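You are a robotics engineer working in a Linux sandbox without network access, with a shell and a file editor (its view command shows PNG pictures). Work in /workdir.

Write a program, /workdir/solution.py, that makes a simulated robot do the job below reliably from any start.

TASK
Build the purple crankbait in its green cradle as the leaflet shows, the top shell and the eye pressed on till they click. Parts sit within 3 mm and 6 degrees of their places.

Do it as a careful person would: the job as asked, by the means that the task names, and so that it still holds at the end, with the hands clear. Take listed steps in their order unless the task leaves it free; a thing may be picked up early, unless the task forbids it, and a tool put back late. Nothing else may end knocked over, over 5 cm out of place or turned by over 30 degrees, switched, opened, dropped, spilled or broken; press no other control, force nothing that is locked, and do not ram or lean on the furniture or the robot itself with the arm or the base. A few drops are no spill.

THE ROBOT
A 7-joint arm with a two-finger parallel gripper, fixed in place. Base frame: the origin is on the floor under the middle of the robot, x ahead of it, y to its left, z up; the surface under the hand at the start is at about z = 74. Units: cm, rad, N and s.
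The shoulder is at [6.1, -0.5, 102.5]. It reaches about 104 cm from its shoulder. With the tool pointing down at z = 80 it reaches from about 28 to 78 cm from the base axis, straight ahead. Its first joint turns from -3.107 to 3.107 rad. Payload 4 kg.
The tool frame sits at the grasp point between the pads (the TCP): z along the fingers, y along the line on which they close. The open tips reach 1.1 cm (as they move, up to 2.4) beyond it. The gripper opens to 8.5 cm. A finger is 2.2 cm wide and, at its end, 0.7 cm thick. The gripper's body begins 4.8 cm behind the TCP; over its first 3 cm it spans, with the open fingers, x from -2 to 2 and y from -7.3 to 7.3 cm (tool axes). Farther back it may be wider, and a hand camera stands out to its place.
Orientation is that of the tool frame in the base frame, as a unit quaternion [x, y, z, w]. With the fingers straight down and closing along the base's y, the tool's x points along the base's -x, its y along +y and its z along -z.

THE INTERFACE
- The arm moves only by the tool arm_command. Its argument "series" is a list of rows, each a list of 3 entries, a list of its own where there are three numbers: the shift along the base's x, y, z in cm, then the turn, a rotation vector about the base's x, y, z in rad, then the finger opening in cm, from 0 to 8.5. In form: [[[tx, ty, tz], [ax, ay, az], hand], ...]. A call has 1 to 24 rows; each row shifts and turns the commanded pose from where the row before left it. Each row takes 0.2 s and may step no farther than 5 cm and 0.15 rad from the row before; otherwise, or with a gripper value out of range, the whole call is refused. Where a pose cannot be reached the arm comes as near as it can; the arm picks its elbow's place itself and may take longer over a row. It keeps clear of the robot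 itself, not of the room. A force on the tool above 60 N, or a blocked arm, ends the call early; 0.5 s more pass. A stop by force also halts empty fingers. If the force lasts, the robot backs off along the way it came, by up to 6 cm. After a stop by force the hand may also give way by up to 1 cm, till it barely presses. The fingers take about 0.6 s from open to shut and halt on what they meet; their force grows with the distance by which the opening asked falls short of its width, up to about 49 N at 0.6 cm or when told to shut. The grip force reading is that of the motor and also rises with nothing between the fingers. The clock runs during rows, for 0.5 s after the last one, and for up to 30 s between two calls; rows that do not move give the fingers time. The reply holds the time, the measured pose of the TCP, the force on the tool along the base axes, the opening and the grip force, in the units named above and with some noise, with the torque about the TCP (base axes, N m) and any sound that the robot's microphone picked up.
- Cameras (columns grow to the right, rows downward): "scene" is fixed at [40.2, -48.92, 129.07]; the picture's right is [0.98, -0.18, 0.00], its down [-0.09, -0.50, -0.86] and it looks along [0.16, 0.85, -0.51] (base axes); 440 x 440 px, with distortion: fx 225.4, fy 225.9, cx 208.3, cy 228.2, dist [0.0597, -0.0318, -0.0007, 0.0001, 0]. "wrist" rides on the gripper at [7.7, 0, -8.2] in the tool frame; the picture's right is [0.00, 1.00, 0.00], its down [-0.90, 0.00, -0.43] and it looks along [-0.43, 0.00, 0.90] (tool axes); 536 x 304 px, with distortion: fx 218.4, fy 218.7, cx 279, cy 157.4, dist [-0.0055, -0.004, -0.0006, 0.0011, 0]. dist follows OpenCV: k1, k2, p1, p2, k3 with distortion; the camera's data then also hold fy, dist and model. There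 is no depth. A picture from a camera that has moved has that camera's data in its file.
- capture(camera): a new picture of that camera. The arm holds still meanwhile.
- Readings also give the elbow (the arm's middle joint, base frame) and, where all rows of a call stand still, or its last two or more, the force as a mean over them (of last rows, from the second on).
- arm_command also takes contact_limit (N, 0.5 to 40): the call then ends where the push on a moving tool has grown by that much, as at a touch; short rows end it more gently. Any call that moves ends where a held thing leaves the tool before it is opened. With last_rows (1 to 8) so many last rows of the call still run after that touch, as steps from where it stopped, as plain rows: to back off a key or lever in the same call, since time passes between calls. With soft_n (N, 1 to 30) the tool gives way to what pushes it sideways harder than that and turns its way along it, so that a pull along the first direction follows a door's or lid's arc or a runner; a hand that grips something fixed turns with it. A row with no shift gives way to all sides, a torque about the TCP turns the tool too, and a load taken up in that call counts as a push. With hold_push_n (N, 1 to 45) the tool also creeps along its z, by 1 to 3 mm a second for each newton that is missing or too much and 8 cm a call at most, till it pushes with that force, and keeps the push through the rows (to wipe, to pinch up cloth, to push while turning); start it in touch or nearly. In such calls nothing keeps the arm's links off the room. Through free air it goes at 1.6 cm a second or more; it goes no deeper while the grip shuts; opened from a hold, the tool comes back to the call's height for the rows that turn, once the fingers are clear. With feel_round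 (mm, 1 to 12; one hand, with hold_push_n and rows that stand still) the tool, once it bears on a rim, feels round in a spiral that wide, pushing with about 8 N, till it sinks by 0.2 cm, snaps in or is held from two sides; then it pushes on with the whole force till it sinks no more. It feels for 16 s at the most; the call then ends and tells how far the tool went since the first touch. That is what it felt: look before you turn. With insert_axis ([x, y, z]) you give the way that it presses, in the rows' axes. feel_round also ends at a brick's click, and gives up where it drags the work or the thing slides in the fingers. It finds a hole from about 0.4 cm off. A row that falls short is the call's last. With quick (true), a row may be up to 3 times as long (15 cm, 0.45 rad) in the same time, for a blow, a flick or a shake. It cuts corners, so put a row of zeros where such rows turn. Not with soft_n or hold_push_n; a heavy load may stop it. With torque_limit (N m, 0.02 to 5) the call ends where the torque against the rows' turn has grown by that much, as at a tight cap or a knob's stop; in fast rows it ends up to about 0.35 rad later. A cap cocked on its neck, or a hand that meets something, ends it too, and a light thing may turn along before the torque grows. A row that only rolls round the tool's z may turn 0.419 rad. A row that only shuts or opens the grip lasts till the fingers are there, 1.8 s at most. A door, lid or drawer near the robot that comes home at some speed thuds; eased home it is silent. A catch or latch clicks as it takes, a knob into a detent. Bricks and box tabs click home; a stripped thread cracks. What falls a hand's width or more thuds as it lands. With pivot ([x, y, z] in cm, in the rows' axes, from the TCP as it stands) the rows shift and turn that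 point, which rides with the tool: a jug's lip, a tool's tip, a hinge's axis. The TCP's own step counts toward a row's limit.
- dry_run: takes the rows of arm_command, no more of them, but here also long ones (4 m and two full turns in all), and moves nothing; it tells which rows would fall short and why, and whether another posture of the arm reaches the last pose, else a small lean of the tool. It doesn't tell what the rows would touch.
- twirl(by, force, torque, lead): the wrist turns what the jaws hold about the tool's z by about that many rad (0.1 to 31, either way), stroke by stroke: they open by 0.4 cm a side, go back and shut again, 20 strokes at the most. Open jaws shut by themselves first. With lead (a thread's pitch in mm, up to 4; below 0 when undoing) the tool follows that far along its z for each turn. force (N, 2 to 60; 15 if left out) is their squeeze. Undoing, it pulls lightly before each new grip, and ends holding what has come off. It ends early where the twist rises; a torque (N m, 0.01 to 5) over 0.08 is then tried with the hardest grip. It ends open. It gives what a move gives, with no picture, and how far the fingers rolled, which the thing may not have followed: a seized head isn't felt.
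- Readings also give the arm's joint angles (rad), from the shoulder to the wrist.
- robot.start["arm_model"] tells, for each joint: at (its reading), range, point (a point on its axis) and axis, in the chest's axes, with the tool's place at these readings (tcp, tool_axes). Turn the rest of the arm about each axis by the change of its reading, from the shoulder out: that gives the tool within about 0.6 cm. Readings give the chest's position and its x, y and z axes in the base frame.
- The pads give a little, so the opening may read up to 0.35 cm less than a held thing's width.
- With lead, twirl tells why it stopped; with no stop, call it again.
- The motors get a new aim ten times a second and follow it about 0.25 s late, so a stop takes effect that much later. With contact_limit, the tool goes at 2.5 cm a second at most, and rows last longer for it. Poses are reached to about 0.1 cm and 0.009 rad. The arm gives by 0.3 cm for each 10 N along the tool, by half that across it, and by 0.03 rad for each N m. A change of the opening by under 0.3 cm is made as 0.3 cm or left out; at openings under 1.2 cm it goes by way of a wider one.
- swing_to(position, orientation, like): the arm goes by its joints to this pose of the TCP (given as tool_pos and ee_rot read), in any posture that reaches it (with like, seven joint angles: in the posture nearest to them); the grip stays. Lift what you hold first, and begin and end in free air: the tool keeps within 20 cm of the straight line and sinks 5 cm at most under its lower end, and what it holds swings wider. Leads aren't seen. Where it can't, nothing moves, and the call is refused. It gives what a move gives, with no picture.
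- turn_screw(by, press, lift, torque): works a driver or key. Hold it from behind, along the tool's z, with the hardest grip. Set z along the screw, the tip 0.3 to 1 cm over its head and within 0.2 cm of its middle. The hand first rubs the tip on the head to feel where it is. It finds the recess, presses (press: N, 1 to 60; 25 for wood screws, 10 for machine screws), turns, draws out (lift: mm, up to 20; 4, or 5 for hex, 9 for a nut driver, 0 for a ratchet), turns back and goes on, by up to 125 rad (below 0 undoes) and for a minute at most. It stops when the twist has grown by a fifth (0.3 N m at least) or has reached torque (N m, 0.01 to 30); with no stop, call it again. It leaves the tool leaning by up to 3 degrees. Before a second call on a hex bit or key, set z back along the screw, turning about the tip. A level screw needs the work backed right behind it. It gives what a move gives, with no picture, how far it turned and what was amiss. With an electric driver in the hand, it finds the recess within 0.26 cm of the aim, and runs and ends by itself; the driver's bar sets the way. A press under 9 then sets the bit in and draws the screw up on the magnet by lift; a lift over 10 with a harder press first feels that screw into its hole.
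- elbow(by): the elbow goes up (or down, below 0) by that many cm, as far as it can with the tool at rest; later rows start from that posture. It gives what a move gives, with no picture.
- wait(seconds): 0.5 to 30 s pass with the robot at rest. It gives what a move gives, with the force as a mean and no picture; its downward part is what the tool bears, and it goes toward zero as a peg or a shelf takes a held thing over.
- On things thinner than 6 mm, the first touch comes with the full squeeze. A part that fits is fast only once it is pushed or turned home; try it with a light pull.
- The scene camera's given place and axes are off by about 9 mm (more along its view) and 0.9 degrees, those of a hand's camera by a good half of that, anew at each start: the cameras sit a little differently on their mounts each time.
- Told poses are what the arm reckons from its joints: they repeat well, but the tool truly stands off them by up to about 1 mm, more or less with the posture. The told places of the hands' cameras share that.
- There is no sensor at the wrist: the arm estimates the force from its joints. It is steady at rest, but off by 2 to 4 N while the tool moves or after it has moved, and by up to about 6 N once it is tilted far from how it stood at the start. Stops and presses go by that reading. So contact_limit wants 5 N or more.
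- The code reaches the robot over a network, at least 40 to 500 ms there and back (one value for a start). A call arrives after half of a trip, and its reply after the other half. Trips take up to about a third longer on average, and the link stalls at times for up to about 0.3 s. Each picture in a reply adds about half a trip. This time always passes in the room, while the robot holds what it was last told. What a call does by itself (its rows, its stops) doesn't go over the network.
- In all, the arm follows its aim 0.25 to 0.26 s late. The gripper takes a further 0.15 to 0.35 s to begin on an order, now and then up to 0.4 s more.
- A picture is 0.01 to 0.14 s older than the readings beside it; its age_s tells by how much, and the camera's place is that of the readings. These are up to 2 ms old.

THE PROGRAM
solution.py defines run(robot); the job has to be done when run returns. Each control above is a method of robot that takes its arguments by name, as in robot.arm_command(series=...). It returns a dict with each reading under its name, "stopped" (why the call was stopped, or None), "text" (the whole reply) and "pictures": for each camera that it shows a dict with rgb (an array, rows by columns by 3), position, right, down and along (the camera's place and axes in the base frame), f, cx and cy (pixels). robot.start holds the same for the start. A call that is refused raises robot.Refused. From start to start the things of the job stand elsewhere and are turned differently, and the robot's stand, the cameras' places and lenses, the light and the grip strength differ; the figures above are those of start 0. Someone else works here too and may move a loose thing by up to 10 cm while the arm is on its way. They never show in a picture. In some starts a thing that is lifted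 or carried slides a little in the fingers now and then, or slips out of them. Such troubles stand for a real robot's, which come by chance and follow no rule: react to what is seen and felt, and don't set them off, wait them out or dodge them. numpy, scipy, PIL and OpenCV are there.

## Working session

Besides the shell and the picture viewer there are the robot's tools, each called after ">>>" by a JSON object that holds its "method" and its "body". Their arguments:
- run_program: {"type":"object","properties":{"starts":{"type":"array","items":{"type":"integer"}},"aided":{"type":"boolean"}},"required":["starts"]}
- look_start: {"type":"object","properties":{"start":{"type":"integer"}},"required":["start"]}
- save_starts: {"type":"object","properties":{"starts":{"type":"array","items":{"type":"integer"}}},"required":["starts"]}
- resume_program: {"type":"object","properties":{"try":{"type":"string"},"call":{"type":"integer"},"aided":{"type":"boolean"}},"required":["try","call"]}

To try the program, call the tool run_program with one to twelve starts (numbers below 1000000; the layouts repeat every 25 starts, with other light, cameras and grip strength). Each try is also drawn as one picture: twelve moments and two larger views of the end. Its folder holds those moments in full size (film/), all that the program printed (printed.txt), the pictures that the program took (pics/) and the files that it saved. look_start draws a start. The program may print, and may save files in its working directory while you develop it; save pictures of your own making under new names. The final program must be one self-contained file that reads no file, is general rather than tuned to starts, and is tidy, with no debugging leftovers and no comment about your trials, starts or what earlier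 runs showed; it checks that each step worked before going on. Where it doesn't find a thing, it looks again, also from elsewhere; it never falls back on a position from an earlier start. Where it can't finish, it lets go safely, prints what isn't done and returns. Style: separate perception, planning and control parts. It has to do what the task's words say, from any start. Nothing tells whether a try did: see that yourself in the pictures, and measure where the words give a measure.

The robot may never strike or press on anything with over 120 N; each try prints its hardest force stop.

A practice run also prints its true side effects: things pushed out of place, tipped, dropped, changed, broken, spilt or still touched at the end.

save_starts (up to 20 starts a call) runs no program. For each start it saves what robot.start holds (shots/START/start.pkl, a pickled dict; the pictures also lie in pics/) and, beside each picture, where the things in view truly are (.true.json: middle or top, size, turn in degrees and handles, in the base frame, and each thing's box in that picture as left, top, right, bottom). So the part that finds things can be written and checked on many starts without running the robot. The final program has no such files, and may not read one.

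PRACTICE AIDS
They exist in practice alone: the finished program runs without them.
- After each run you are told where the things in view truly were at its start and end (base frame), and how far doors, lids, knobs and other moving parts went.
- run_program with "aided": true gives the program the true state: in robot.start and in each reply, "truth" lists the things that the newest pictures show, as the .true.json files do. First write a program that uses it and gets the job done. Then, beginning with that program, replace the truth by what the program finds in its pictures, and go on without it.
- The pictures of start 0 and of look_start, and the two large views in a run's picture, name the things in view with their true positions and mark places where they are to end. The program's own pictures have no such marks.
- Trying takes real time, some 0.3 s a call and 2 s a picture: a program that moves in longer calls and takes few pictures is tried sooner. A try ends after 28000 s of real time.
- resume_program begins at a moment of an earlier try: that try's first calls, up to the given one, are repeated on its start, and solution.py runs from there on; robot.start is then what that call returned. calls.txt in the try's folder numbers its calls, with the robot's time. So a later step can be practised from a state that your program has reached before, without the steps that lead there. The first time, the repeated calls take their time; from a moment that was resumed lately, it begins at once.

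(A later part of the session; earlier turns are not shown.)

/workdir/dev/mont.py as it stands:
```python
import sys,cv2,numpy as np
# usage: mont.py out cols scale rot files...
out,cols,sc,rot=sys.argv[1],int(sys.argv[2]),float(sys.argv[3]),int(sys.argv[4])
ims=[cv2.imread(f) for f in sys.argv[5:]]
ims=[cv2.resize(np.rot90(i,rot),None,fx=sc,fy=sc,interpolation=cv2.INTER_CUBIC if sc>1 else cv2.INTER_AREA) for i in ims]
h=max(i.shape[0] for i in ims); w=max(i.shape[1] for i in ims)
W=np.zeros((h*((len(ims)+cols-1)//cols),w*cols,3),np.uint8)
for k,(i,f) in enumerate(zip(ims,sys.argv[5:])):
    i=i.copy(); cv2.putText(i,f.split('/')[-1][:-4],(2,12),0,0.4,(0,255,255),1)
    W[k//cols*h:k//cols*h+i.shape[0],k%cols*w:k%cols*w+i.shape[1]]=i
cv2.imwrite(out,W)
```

>>> {"method": "run_program", "body": {"starts": [317,400,402,404,406,408,410,412,414,416,418,420]}}

```text
start 317: the program ran to its end; ended at 680 s after 424 calls; force stops 0; side effects: none; picture: runs/056_start317/film.png
truly, at the start (base frame, cm): lure cradle middle [27.9, -61.4, 75.2], turned -88.0 degrees; open lure shell middle [58.6, -50.7, 76.4], turned 141.0 degrees; rattle ball middle [14.9, -56.0, 76.5], turned -93.0 degrees; rattle ball middle [9.9, -55.8, 76.5], turned -93.0 degrees; rattle ball middle [4.9, -55.6, 76.5], turned -93.0 degrees; lead ballast middle [14.4, -68.2, 76.7], turned -93.0 degrees; lead ballast middle [9.4, -68.0, 76.7], turned -93.0 degrees; brass swivel middle [14.7, -61.5, 76.5], turned -93.0 degrees; brass swivel middle [9.7, -61.3, 76.5], turned -93.0 degrees; brass swivel middle [4.7, -61.1, 76.5], turned -93.0 degrees; diving lip middle [2.8, -68.9, 77.2], turned -93.0 degrees; top lure shell middle [59.3, -66.4, 76.5], turned -174.0 degrees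; crankbait eye middle [0.9, -57.6, 76.3], turned 177.0 degrees; fittings board middle [8.6, -62.9, 75.2], turned 177.0 degrees
truly, at the end (base frame, cm): lure cradle middle [27.9, -61.4, 75.2], turned -88.0 degrees; open lure shell middle [27.9, -61.6, 76.7], turned -87.0 degrees; brass swivel middle [27.8, -53.3, 77.2], turned 92.0 degrees; brass swivel middle [25.7, -60.6, 77.2], turned -177.0 degrees; brass swivel middle [28.3, -69.7, 77.2], turned -88.0 degrees; diving lip middle [24.6, -53.7, 77.2], turned 137.0 degrees; top lure shell middle [27.9, -61.6, 77.9], turned -87.0 degrees; crankbait eye middle [27.9, -55.4, 78.6], turned -177.0 degrees; fittings board middle [8.6, -62.9, 75.2], turned 177.0 degrees; crankbait leaflet middle [34.0, -86.5, 87.3], turned 180.0 degrees; shell board middle [56.6, -60.5, 75.3], turned -174.0 degrees
Trouble: the part slipped out of the fingers
The crankbait is built.

start 400: the program ran to its end; ended at 808 s after 462 calls; force stops 0; side effects: none; picture: runs/056_start400/film.png
truly, at the start (base frame, cm): lure cradle middle [65.6, 19.2, 75.2], turned -175.0 degrees; open lure shell middle [66.6, 52.0, 76.7], turned 83.0 degrees; rattle ball middle [59.9, -12.6, 76.5], turned -4.0 degrees; lead ballast middle [72.4, -8.4, 76.7], turned -4.0 degrees; brass swivel middle [65.5, -12.9, 76.5], turned -4.0 degrees; diving lip middle [73.2, -14.9, 77.2], turned -4.0 degrees; top lure shell middle [74.8, 57.0, 75.9], turned 97.0 degrees; crankbait eye middle [61.9, -16.7, 76.3], turned -94.0 degrees
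truly, at the end (base frame, cm): lure cradle middle [65.6, 19.2, 75.2], turned -175.0 degrees; open lure shell middle [65.8, 19.2, 76.7], turned -175.0 degrees; brass swivel middle [74.0, 19.8, 77.2], turned 5.0 degrees; brass swivel middle [66.7, 21.6, 77.2], turned 95.0 degrees; brass swivel middle [57.7, 18.5, 77.2], turned -176.0 degrees; diving lip middle [73.4, 22.8, 77.2], turned 49.0 degrees; top lure shell middle [65.8, 19.2, 77.9], turned -175.0 degrees; crankbait eye middle [72.0, 19.6, 78.6], turned -85.0 degrees; crankbait leaflet middle [91.3, 10.8, 87.3], turned -88.0 degrees; shell board middle [73.2, 46.8, 75.3], turned -86.0 degrees; fittings board middle [67.4, -9.1, 75.2], turned -94.0 degrees
The crankbait is built.

start 402: the program ran to its end; ended at 600 s after 396 calls; force stops 0; side effects: none; picture: runs/056_start402/film.png
truly, at the start (base frame, cm): lure cradle middle [47.4, -50.1, 75.2], turned -154.0 degrees; open lure shell middle [61.0, -21.3, 76.7], turned -166.0 degrees; rattle ball middle [24.9, -56.2, 76.5], turned -51.0 degrees; rattle ball middle [21.0, -59.4, 76.5], turned -51.0 degrees; rattle ball middle [17.1, -62.5, 76.5], turned -51.0 degrees; lead ballast middle [32.5, -65.8, 76.7], turned -51.0 degrees; lead ballast middle [28.6, -68.9, 76.7], turned -51.0 degrees; brass swivel middle [28.4, -60.6, 76.5], turned -51.0 degrees; brass swivel middle [24.5, -63.7, 76.5], turned -51.0 degrees; brass swivel middle [20.6, -66.8, 76.5], turned -51.0 degrees; diving lip middle [24.3, -73.9, 77.2], turned -51.0 degrees; top lure shell middle [65.7, -30.8, 76.5], turned -144.0 degrees; crankbait eye middle [15.4, -66.7, 76.3], turned -141.0 degrees; fittings board middle [24.7, -65.6, 75.2], turned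 -141.0 degrees
truly, at the end (base frame, cm): lure cradle middle [47.4, -50.1, 75.2], turned -154.0 degrees; open lure shell middle [47.6, -50.2, 76.7], turned -154.0 degrees; brass swivel middle [55.0, -46.8, 77.2], turned 26.0 degrees; brass swivel middle [47.5, -47.7, 77.2], turned 115.0 degrees; diving lip middle [53.4, -44.1, 77.2], turned 71.0 degrees; top lure shell middle [47.6, -50.2, 77.9], turned -154.0 degrees; crankbait eye middle [53.3, -47.7, 78.6], turned -64.0 degrees; crankbait leaflet middle [64.1, -65.0, 87.3], turned -133.0 degrees; shell board middle [62.7, -26.7, 75.3], turned -144.0 degrees; fittings board middle [24.7, -65.6, 75.2], turned -141.0 degrees
The crankbait is built.

start 404: the program ran to its end; ended at 791 s after 476 calls; force stops 0; side effects: none; picture: runs/056_start404/film.png
truly, at the start (base frame, cm): lure cradle middle [65.8, 25.9, 75.2], turned 11.0 degrees; open lure shell middle [55.2, 67.5, 76.3], turned 126.0 degrees; rattle ball middle [60.1, 6.7, 76.5], turned -14.0 degrees; rattle ball middle [58.9, 1.8, 76.5], turned -14.0 degrees; rattle ball middle [57.6, -3.0, 76.5], turned -14.0 degrees; lead ballast middle [71.9, 3.7, 76.7], turned -14.0 degrees; lead ballast middle [70.7, -1.2, 76.7], turned -14.0 degrees; brass swivel middle [65.5, 5.3, 76.5], turned -14.0 degrees; brass swivel middle [64.2, 0.5, 76.5], turned -14.0 degrees; brass swivel middle [63.0, -4.4, 76.5], turned -14.0 degrees; diving lip middle [70.3, -7.8, 77.2], turned -14.0 degrees; top lure shell middle [66.7, 54.8, 76.5], turned -112.0 degrees; crankbait eye middle [58.8, -7.4, 76.3], turned -104.0 degrees; towel tray middle [43.5, -45.7, 75.1], turned -90.0 degrees; fittings board middle [65.6, -0.9, 75.2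], turned -104.0 degrees
truly, at the end (base frame, cm): lure cradle middle [65.8, 25.9, 75.2], turned 11.0 degrees; open lure shell middle [66.0, 26.1, 76.7], turned 11.0 degrees; brass swivel middle [57.8, 24.6, 77.2], turned -169.0 degrees; brass swivel middle [65.4, 23.6, 77.2], turned -79.0 degrees; diving lip middle [58.8, 21.6, 77.2], turned -123.0 degrees; top lure shell middle [66.0, 26.1, 77.9], turned 11.0 degrees; crankbait eye middle [59.8, 25.1, 78.6], turned -79.0 degrees; fittings board middle [65.6, -0.9, 75.2], turned -104.0 degrees; crankbait leaflet middle [91.7, 32.9, 87.3], turned -90.0 degrees; shell board middle [62.1, 56.6, 75.3], turned -112.0 degrees
Trouble: the part slipped out of the fingers
The crankbait is built.

start 406: the program ran to its end; ended at 827 s after 495 calls; force stops 0; side effects: none; picture: runs/056_start406/film.png
truly, at the start (base frame, cm): lure cradle middle [35.8, 58.8, 75.2], turned -122.0 degrees; open lure shell middle [6.9, 75.6, 76.2], turned -52.0 degrees; rattle ball middle [48.8, 38.8, 76.5], turned 32.0 degrees; rattle ball middle [51.5, 34.5, 76.5], turned 32.0 degrees; rattle ball middle [54.2, 30.3, 76.5], turned 32.0 degrees; lead ballast middle [59.1, 45.3, 76.7], turned 32.0 degrees; lead ballast middle [61.8, 41.1, 76.7], turned 32.0 degrees; brass swivel middle [53.5, 41.7, 76.5], turned 32.0 degrees; brass swivel middle [56.1, 37.5, 76.5], turned 32.0 degrees; brass swivel middle [58.8, 33.3, 76.5], turned 32.0 degrees; diving lip middle [66.3, 36.2, 77.2], turned 32.0 degrees; top lure shell middle [20.9, 78.4, 76.5], turned -34.0 degrees; crankbait eye middle [58.2, 28.1, 76.3], turned -58.0 degrees; fittings board middle [58.1, 37.5, 75.2], turned -58.0 degrees
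truly, at the end (base frame, cm): lure cradle middle [35.8, 58.8, 75.2], turned -122.0 degrees; open lure shell middle [35.7, 59.0, 76.7], turned -122.0 degrees; brass swivel middle [40.2, 65.9, 77.2], turned 58.0 degrees; brass swivel middle [34.3, 61.1, 77.2], turned 148.0 degrees; brass swivel middle [31.4, 52.1, 77.2], turned -122.0 degrees; diving lip middle [37.4, 67.3, 77.2], turned 102.0 degrees; top lure shell middle [35.7, 59.0, 77.9], turned -122.0 degrees; crankbait eye middle [39.2, 64.1, 78.6], turned -15.0 degrees; crankbait leaflet middle [48.3, 84.3, 87.3], turned -45.0 degrees; shell board middle [18.1, 74.3, 75.3], turned -34.0 degrees; fittings board middle [58.1, 37.6, 75.2], turned -58.0 degrees
Trouble: the part slipped out of the fingers
The crankbait is built.

start 408: the program ran to its end; ended at 713 s after 427 calls; force stops 0; side effects: none; picture: runs/056_start408/film.png
truly, at the start (base frame, cm): lure cradle middle [56.4, -7.1, 75.2], turned 160.0 degrees; open lure shell middle [51.3, 19.6, 76.1], turned 178.0 degrees; rattle ball middle [45.2, -37.1, 76.5], turned 28.0 degrees; rattle ball middle [47.6, -41.5, 76.5], turned 28.0 degrees; rattle ball middle [49.9, -45.9, 76.5], turned 28.0 degrees; lead ballast middle [55.9, -31.3, 76.7], turned 28.0 degrees; lead ballast middle [58.3, -35.7, 76.7], turned 28.0 degrees; brass swivel middle [50.1, -34.5, 76.5], turned 28.0 degrees; brass swivel middle [52.4, -38.9, 76.5], turned 28.0 degrees; brass swivel middle [54.8, -43.3, 76.5], turned 28.0 degrees; diving lip middle [62.4, -40.9, 77.2], turned 28.0 degrees; top lure shell middle [65.1, 17.9, 76.5], turned -97.0 degrees; crankbait eye middle [53.7, -48.4, 76.3], turned -62.0 degrees; fittings board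 middle [54.4, -39.0, 75.2], turned -62.0 degrees
truly, at the end (base frame, cm): lure cradle middle [56.4, -7.1, 75.2], turned 159.0 degrees; open lure shell middle [56.5, -7.1, 76.7], turned 159.0 degrees; brass swivel middle [64.2, -10.2, 77.2], turned -21.0 degrees; brass swivel middle [48.9, -4.2, 77.2], turned 159.0 degrees; diving lip middle [65.0, -7.2, 77.2], turned 25.0 degrees; top lure shell middle [56.5, -7.1, 77.9], turned 159.0 degrees; crankbait eye middle [62.2, -9.5, 78.6], turned -110.0 degrees; crankbait leaflet middle [84.1, -4.1, 87.3], turned -91.0 degrees; shell board middle [60.1, 18.5, 75.3], turned -97.0 degrees; fittings board middle [54.3, -38.9, 75.2], turned -62.0 degrees
Trouble: the part slipped out of the fingers
The crankbait is built.

start 410: the program ran to its end; ended at 745 s after 397 calls; force stops 0; side effects: none; picture: runs/056_start410/film.png
truly, at the start (base frame, cm): lure cradle middle [58.7, 9.2, 75.2], turned 28.0 degrees; open lure shell middle [51.6, 44.7, 76.4], turned -25.0 degrees; rattle ball middle [54.0, -10.6, 76.5], turned -4.0 degrees; rattle ball middle [53.7, -15.6, 76.5], turned -4.0 degrees; rattle ball middle [53.3, -20.6, 76.5], turned -4.0 degrees; lead ballast middle [66.2, -11.5, 76.7], turned -4.0 degrees; lead ballast middle [65.8, -16.5, 76.7], turned -4.0 degrees; brass swivel middle [59.5, -11.0, 76.5], turned -4.0 degrees; brass swivel middle [59.2, -16.0, 76.5], turned -4.0 degrees; brass swivel middle [58.8, -21.0, 76.5], turned -4.0 degrees; diving lip middle [66.6, -23.0, 77.2], turned -4.0 degrees; top lure shell middle [62.0, 31.5, 76.3], turned -155.0 degrees; crankbait eye middle [55.2, -24.7, 76.3], turned -94.0 degrees; shell board middle [60.9, 37.2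, 75.3], turned -89.0 degrees
truly, at the end (base frame, cm): lure cradle middle [58.7, 9.2, 75.2], turned 28.0 degrees; open lure shell middle [58.9, 9.2, 76.7], turned 28.0 degrees; brass swivel middle [51.6, 5.4, 77.2], turned -152.0 degrees; brass swivel middle [59.0, 6.6, 77.2], turned -62.0 degrees; brass swivel middle [66.1, 13.0, 77.2], turned 28.0 degrees; diving lip middle [53.3, 3.0, 77.2], turned -107.0 degrees; top lure shell middle [58.9, 9.2, 77.9], turned 28.0 degrees; crankbait eye middle [53.4, 6.4, 78.6], turned -62.0 degrees; fittings board middle [60.8, -17.1, 75.2], turned -94.0 degrees; crankbait leaflet middle [85.2, 5.9, 87.3], turned -91.0 degrees; shell board middle [60.9, 37.2, 75.3], turned -89.0 degrees
The crankbait is built.

start 412: the program ran to its end; ended at 694 s after 442 calls; force stops 0; side effects: none; picture: runs/056_start412/film.png
truly, at the start (base frame, cm): lure cradle middle [34.7, -56.1, 75.2], turned -82.0 degrees; open lure shell middle [68.7, -53.9, 76.5], turned -19.0 degrees; rattle ball middle [13.8, -56.6, 76.5], turned -89.0 degrees; rattle ball middle [8.8, -56.7, 76.5], turned -89.0 degrees; lead ballast middle [14.0, -68.8, 76.7], turned -89.0 degrees; lead ballast middle [9.0, -68.8, 76.7], turned -89.0 degrees; brass swivel middle [13.9, -62.1, 76.5], turned -89.0 degrees; brass swivel middle [8.9, -62.2, 76.5], turned -89.0 degrees; top lure shell middle [65.2, -68.0, 76.4], turned -51.0 degrees; fittings board middle [7.9, -63.9, 75.2], turned -179.0 degrees
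truly, at the end (base frame, cm): lure cradle middle [34.7, -56.1, 75.2], turned -82.0 degrees; open lure shell middle [34.7, -56.3, 76.7], turned -82.0 degrees; brass swivel middle [33.8, -48.1, 77.2], turned 99.0 degrees; brass swivel middle [32.3, -55.5, 77.2], turned -173.0 degrees; brass swivel middle [35.8, -64.3, 77.2], turned -83.0 degrees; diving lip middle [30.8, -48.8, 77.2], turned 141.0 degrees; top lure shell middle [34.7, -56.3, 77.9], turned -82.0 degrees; crankbait eye middle [34.0, -50.1, 78.6], turned -172.0 degrees; fittings board middle [7.9, -63.9, 75.2], turned -179.0 degrees; shell board middle [62.3, -60.5, 75.3], turned 153.0 degrees; crankbait leaflet middle [34.0, -86.5, 87.3], turned -180.0 degrees
The crankbait is built.

start 414: the program ran to its end; ended at 698 s after 399 calls; force stops 0; side effects: none; picture: runs/056_start414/film.png
truly, at the start (base frame, cm): lure cradle middle [62.2, -0.4, 75.2], turned -77.0 degrees; open lure shell middle [51.5, 37.8, 76.1], turned -111.0 degrees; rattle ball middle [48.7, -23.6, 76.5], turned 0.0 degrees; rattle ball middle [48.6, -28.6, 76.5], turned 0.0 degrees; rattle ball middle [48.6, -33.6, 76.5], turned 0.0 degrees; lead ballast middle [60.9, -23.7, 76.7], turned 0.0 degrees; lead ballast middle [60.8, -28.7, 76.7], turned 0.0 degrees; brass swivel middle [54.2, -23.7, 76.5], turned 0.0 degrees; brass swivel middle [54.2, -28.7, 76.5], turned 0.0 degrees; brass swivel middle [54.1, -33.7, 76.5], turned 0.0 degrees; diving lip middle [62.0, -35.2, 77.2], turned 0.0 degrees; top lure shell middle [65.4, 28.3, 76.5], turned -94.0 degrees; crankbait eye middle [50.8, -37.6, 76.3], turned -90.0 degrees; fittings board middle [55.8, -29.7, 75.2], turned -90.0 degrees
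truly, at the end (base frame, cm): lure cradle middle [62.2, -0.4, 75.2], turned -77.0 degrees; open lure shell middle [62.4, -0.5, 76.7], turned -78.0 degrees; brass swivel middle [60.8, 7.6, 77.2], turned 102.0 degrees; brass swivel middle [59.9, 0.0, 77.2], turned -167.0 degrees; diving lip middle [57.7, 6.6, 77.2], turned 148.0 degrees; top lure shell middle [62.4, -0.5, 77.9], turned -78.0 degrees; crankbait eye middle [61.3, 5.6, 78.6], turned -168.0 degrees; crankbait leaflet middle [83.6, 0.4, 87.3], turned -90.0 degrees; shell board middle [60.4, 28.6, 75.3], turned -94.0 degrees; fittings board middle [55.8, -29.7, 75.2], turned -90.0 degrees
The crankbait is built.

start 416: the program ran to its end; ended at 755 s after 395 calls; force stops 0; side effects: none; picture: runs/056_start416/film.png
truly, at the start (base frame, cm): lure cradle middle [55.0, -0.2, 75.2], turned -179.0 degrees; open lure shell middle [62.8, 21.3, 76.5], turned 28.0 degrees; rattle ball middle [51.4, -26.5, 76.5], turned 17.0 degrees; rattle ball middle [52.9, -31.3, 76.5], turned 17.0 degrees; rattle ball middle [54.3, -36.1, 76.5], turned 17.0 degrees; lead ballast middle [63.1, -22.9, 76.7], turned 17.0 degrees; lead ballast middle [64.5, -27.7, 76.7], turned 17.0 degrees; brass swivel middle [56.7, -24.9, 76.5], turned 17.0 degrees; brass swivel middle [58.1, -29.7, 76.5], turned 17.0 degrees; brass swivel middle [59.6, -34.4, 76.5], turned 17.0 degrees; diving lip middle [67.6, -33.6, 77.2], turned 17.0 degrees; top lure shell middle [70.1, 33.8, 76.3], turned -165.0 degrees; crankbait eye middle [57.6, -39.2, 76.3], turned -73.0 degrees
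truly, at the end (base frame, cm): lure cradle middle [55.0, -0.2, 75.2], turned -179.0 degrees; open lure shell middle [55.0, -0.3, 76.7], turned -179.0 degrees; brass swivel middle [63.2, -0.4, 77.2], turned 1.0 degrees; brass swivel middle [56.1, 1.9, 77.2], turned 89.0 degrees; brass swivel middle [46.9, -0.5, 77.2], turned -179.0 degrees; diving lip middle [62.9, 2.7, 77.2], turned 46.0 degrees; top lure shell middle [55.0, -0.3, 77.9], turned -179.0 degrees; crankbait eye middle [61.2, -0.4, 78.6], turned -88.0 degrees; crankbait leaflet middle [86.5, -6.0, 87.3], turned -90.0 degrees; shell board middle [70.6, 27.6, 75.3], turned -85.0 degrees; fittings board middle [60.1, -30.2, 75.2], turned -73.0 degrees
The crankbait is built.

start 418: the program ran to its end; ended at 674 s after 396 calls; force stops 0; side effects: none; picture: runs/056_start418/film.png
truly, at the start (base frame, cm): lure cradle middle [62.5, 6.5, 75.2], turned 2.0 degrees; open lure shell middle [50.2, 22.6, 76.1], turned -162.0 degrees; rattle ball middle [53.9, -19.7, 76.5], turned -1.0 degrees; rattle ball middle [53.7, -24.7, 76.5], turned -1.0 degrees; lead ballast middle [66.1, -20.0, 76.7], turned -1.0 degrees; brass swivel middle [59.4, -19.9, 76.5], turned -1.0 degrees; brass swivel middle [59.3, -24.9, 76.5], turned -1.0 degrees; diving lip middle [67.1, -26.6, 77.2], turned -1.0 degrees; top lure shell middle [61.9, 33.4, 76.5], turned -69.0 degrees; crankbait eye middle [55.8, -28.8, 76.3], turned -91.0 degrees; fittings board middle [61.0, -20.9, 75.2], turned -91.0 degrees
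truly, at the end (base frame, cm): lure cradle middle [62.5, 6.5, 75.2], turned 2.0 degrees; open lure shell middle [62.7, 6.5, 76.7], turned 2.0 degrees; brass swivel middle [54.4, 6.4, 77.2], turned -178.0 degrees; brass swivel middle [61.7, 4.2, 77.2], turned -87.0 degrees; diving lip middle [54.8, 3.3, 77.2], turned -133.0 degrees; top lure shell middle [62.7, 6.5, 77.9], turned 2.0 degrees; crankbait eye middle [56.5, 6.5, 78.6], turned -88.0 degrees; crankbait leaflet middle [86.8, 2.9, 87.3], turned -90.0 degrees; shell board middle [57.2, 31.6, 75.3], turned -69.0 degrees; fittings board middle [61.0, -20.9, 75.2], turned -91.0 degrees
The crankbait is built.

start 420: the program ran to its end; ended at 786 s after 529 calls; force stops 0; side effects: none; picture: runs/056_start420/film.png
truly, at the start (base frame, cm): lure cradle middle [38.8, -47.9, 75.2], turned 166.0 degrees; open lure shell middle [56.0, -16.3, 76.1], turned -20.0 degrees; rattle ball middle [18.7, -56.4, 76.5], turned -42.0 degrees; rattle ball middle [15.3, -60.1, 76.5], turned -42.0 degrees; rattle ball middle [11.9, -63.8, 76.5], turned -42.0 degrees; lead ballast middle [27.7, -64.6, 76.7], turned -42.0 degrees; lead ballast middle [24.3, -68.3, 76.7], turned -42.0 degrees; brass swivel middle [22.8, -60.1, 76.5], turned -42.0 degrees; brass swivel middle [19.4, -63.8, 76.5], turned -42.0 degrees; brass swivel middle [16.0, -67.5, 76.5], turned -42.0 degrees; diving lip middle [20.8, -73.9, 77.2], turned -42.0 degrees; top lure shell middle [62.0, -31.7, 76.5], turned -143.0 degrees; crankbait eye middle [10.9, -68.2, 76.3], turned -132.0 degrees; fittings board middle [19.9, -65.7, 75.2], turned -132.0 degrees; shell board middle [56.3, -27.6, 75.3], turned -133.0 degrees
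truly, at the end (base frame, cm): lure cradle middle [38.8, -47.9, 75.2], turned 166.0 degrees; open lure shell middle [38.8, -47.9, 76.7], turned 166.0 degrees; brass swivel middle [46.7, -50.2, 77.2], turned -14.0 degrees; brass swivel middle [40.4, -46.0, 77.2], turned 76.0 degrees; diving lip middle [47.2, -47.0, 77.2], turned 31.0 degrees; top lure shell middle [38.8, -47.9, 77.9], turned 166.0 degrees; crankbait eye middle [44.7, -49.7, 78.6], turned -124.0 degrees; crankbait leaflet middle [60.8, -68.3, 87.3], turned -137.0 degrees; shell board middle [56.5, -27.8, 75.3], turned -133.0 degrees; fittings board middle [20.0, -65.7, 75.2], turned -132.0 degrees
The crankbait is built.
```

```bash
cd /workdir; md5sum solution.py runs/056_start420/solution.py; grep -n -i -E "start [0-9]|trial|debug|earlier run|open\(|pickle|np\.load|imwrite|truth" solution.py; python dev/mont.py /tmp/m.png 2 1.2 0 $(for s in 406 420 317 408; do ls runs/056_start$s/pics/*wrist.png | tail -2 | head -1; done)
```

```text
2c625c00a55c8d93d80bba95f065c062  solution.py
2c625c00a55c8d93d80bba95f065c062  runs/056_start420/solution.py
```

View /tmp/m.png

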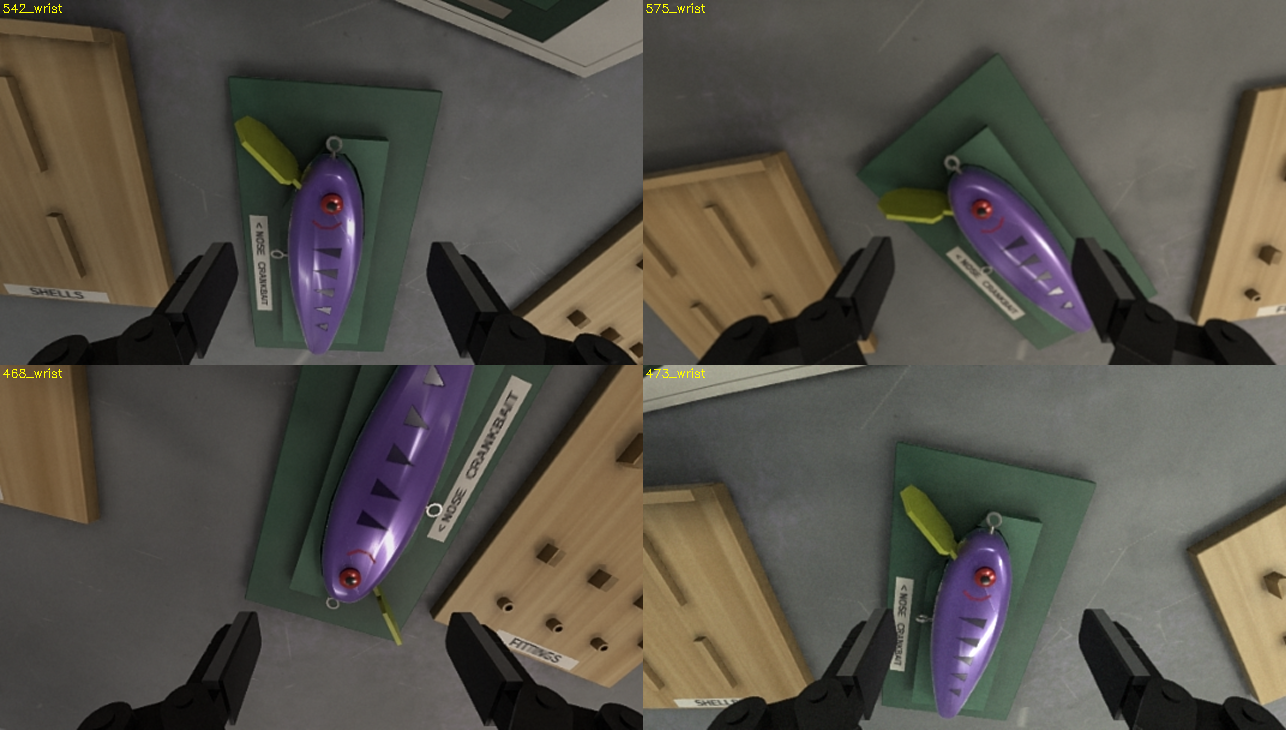

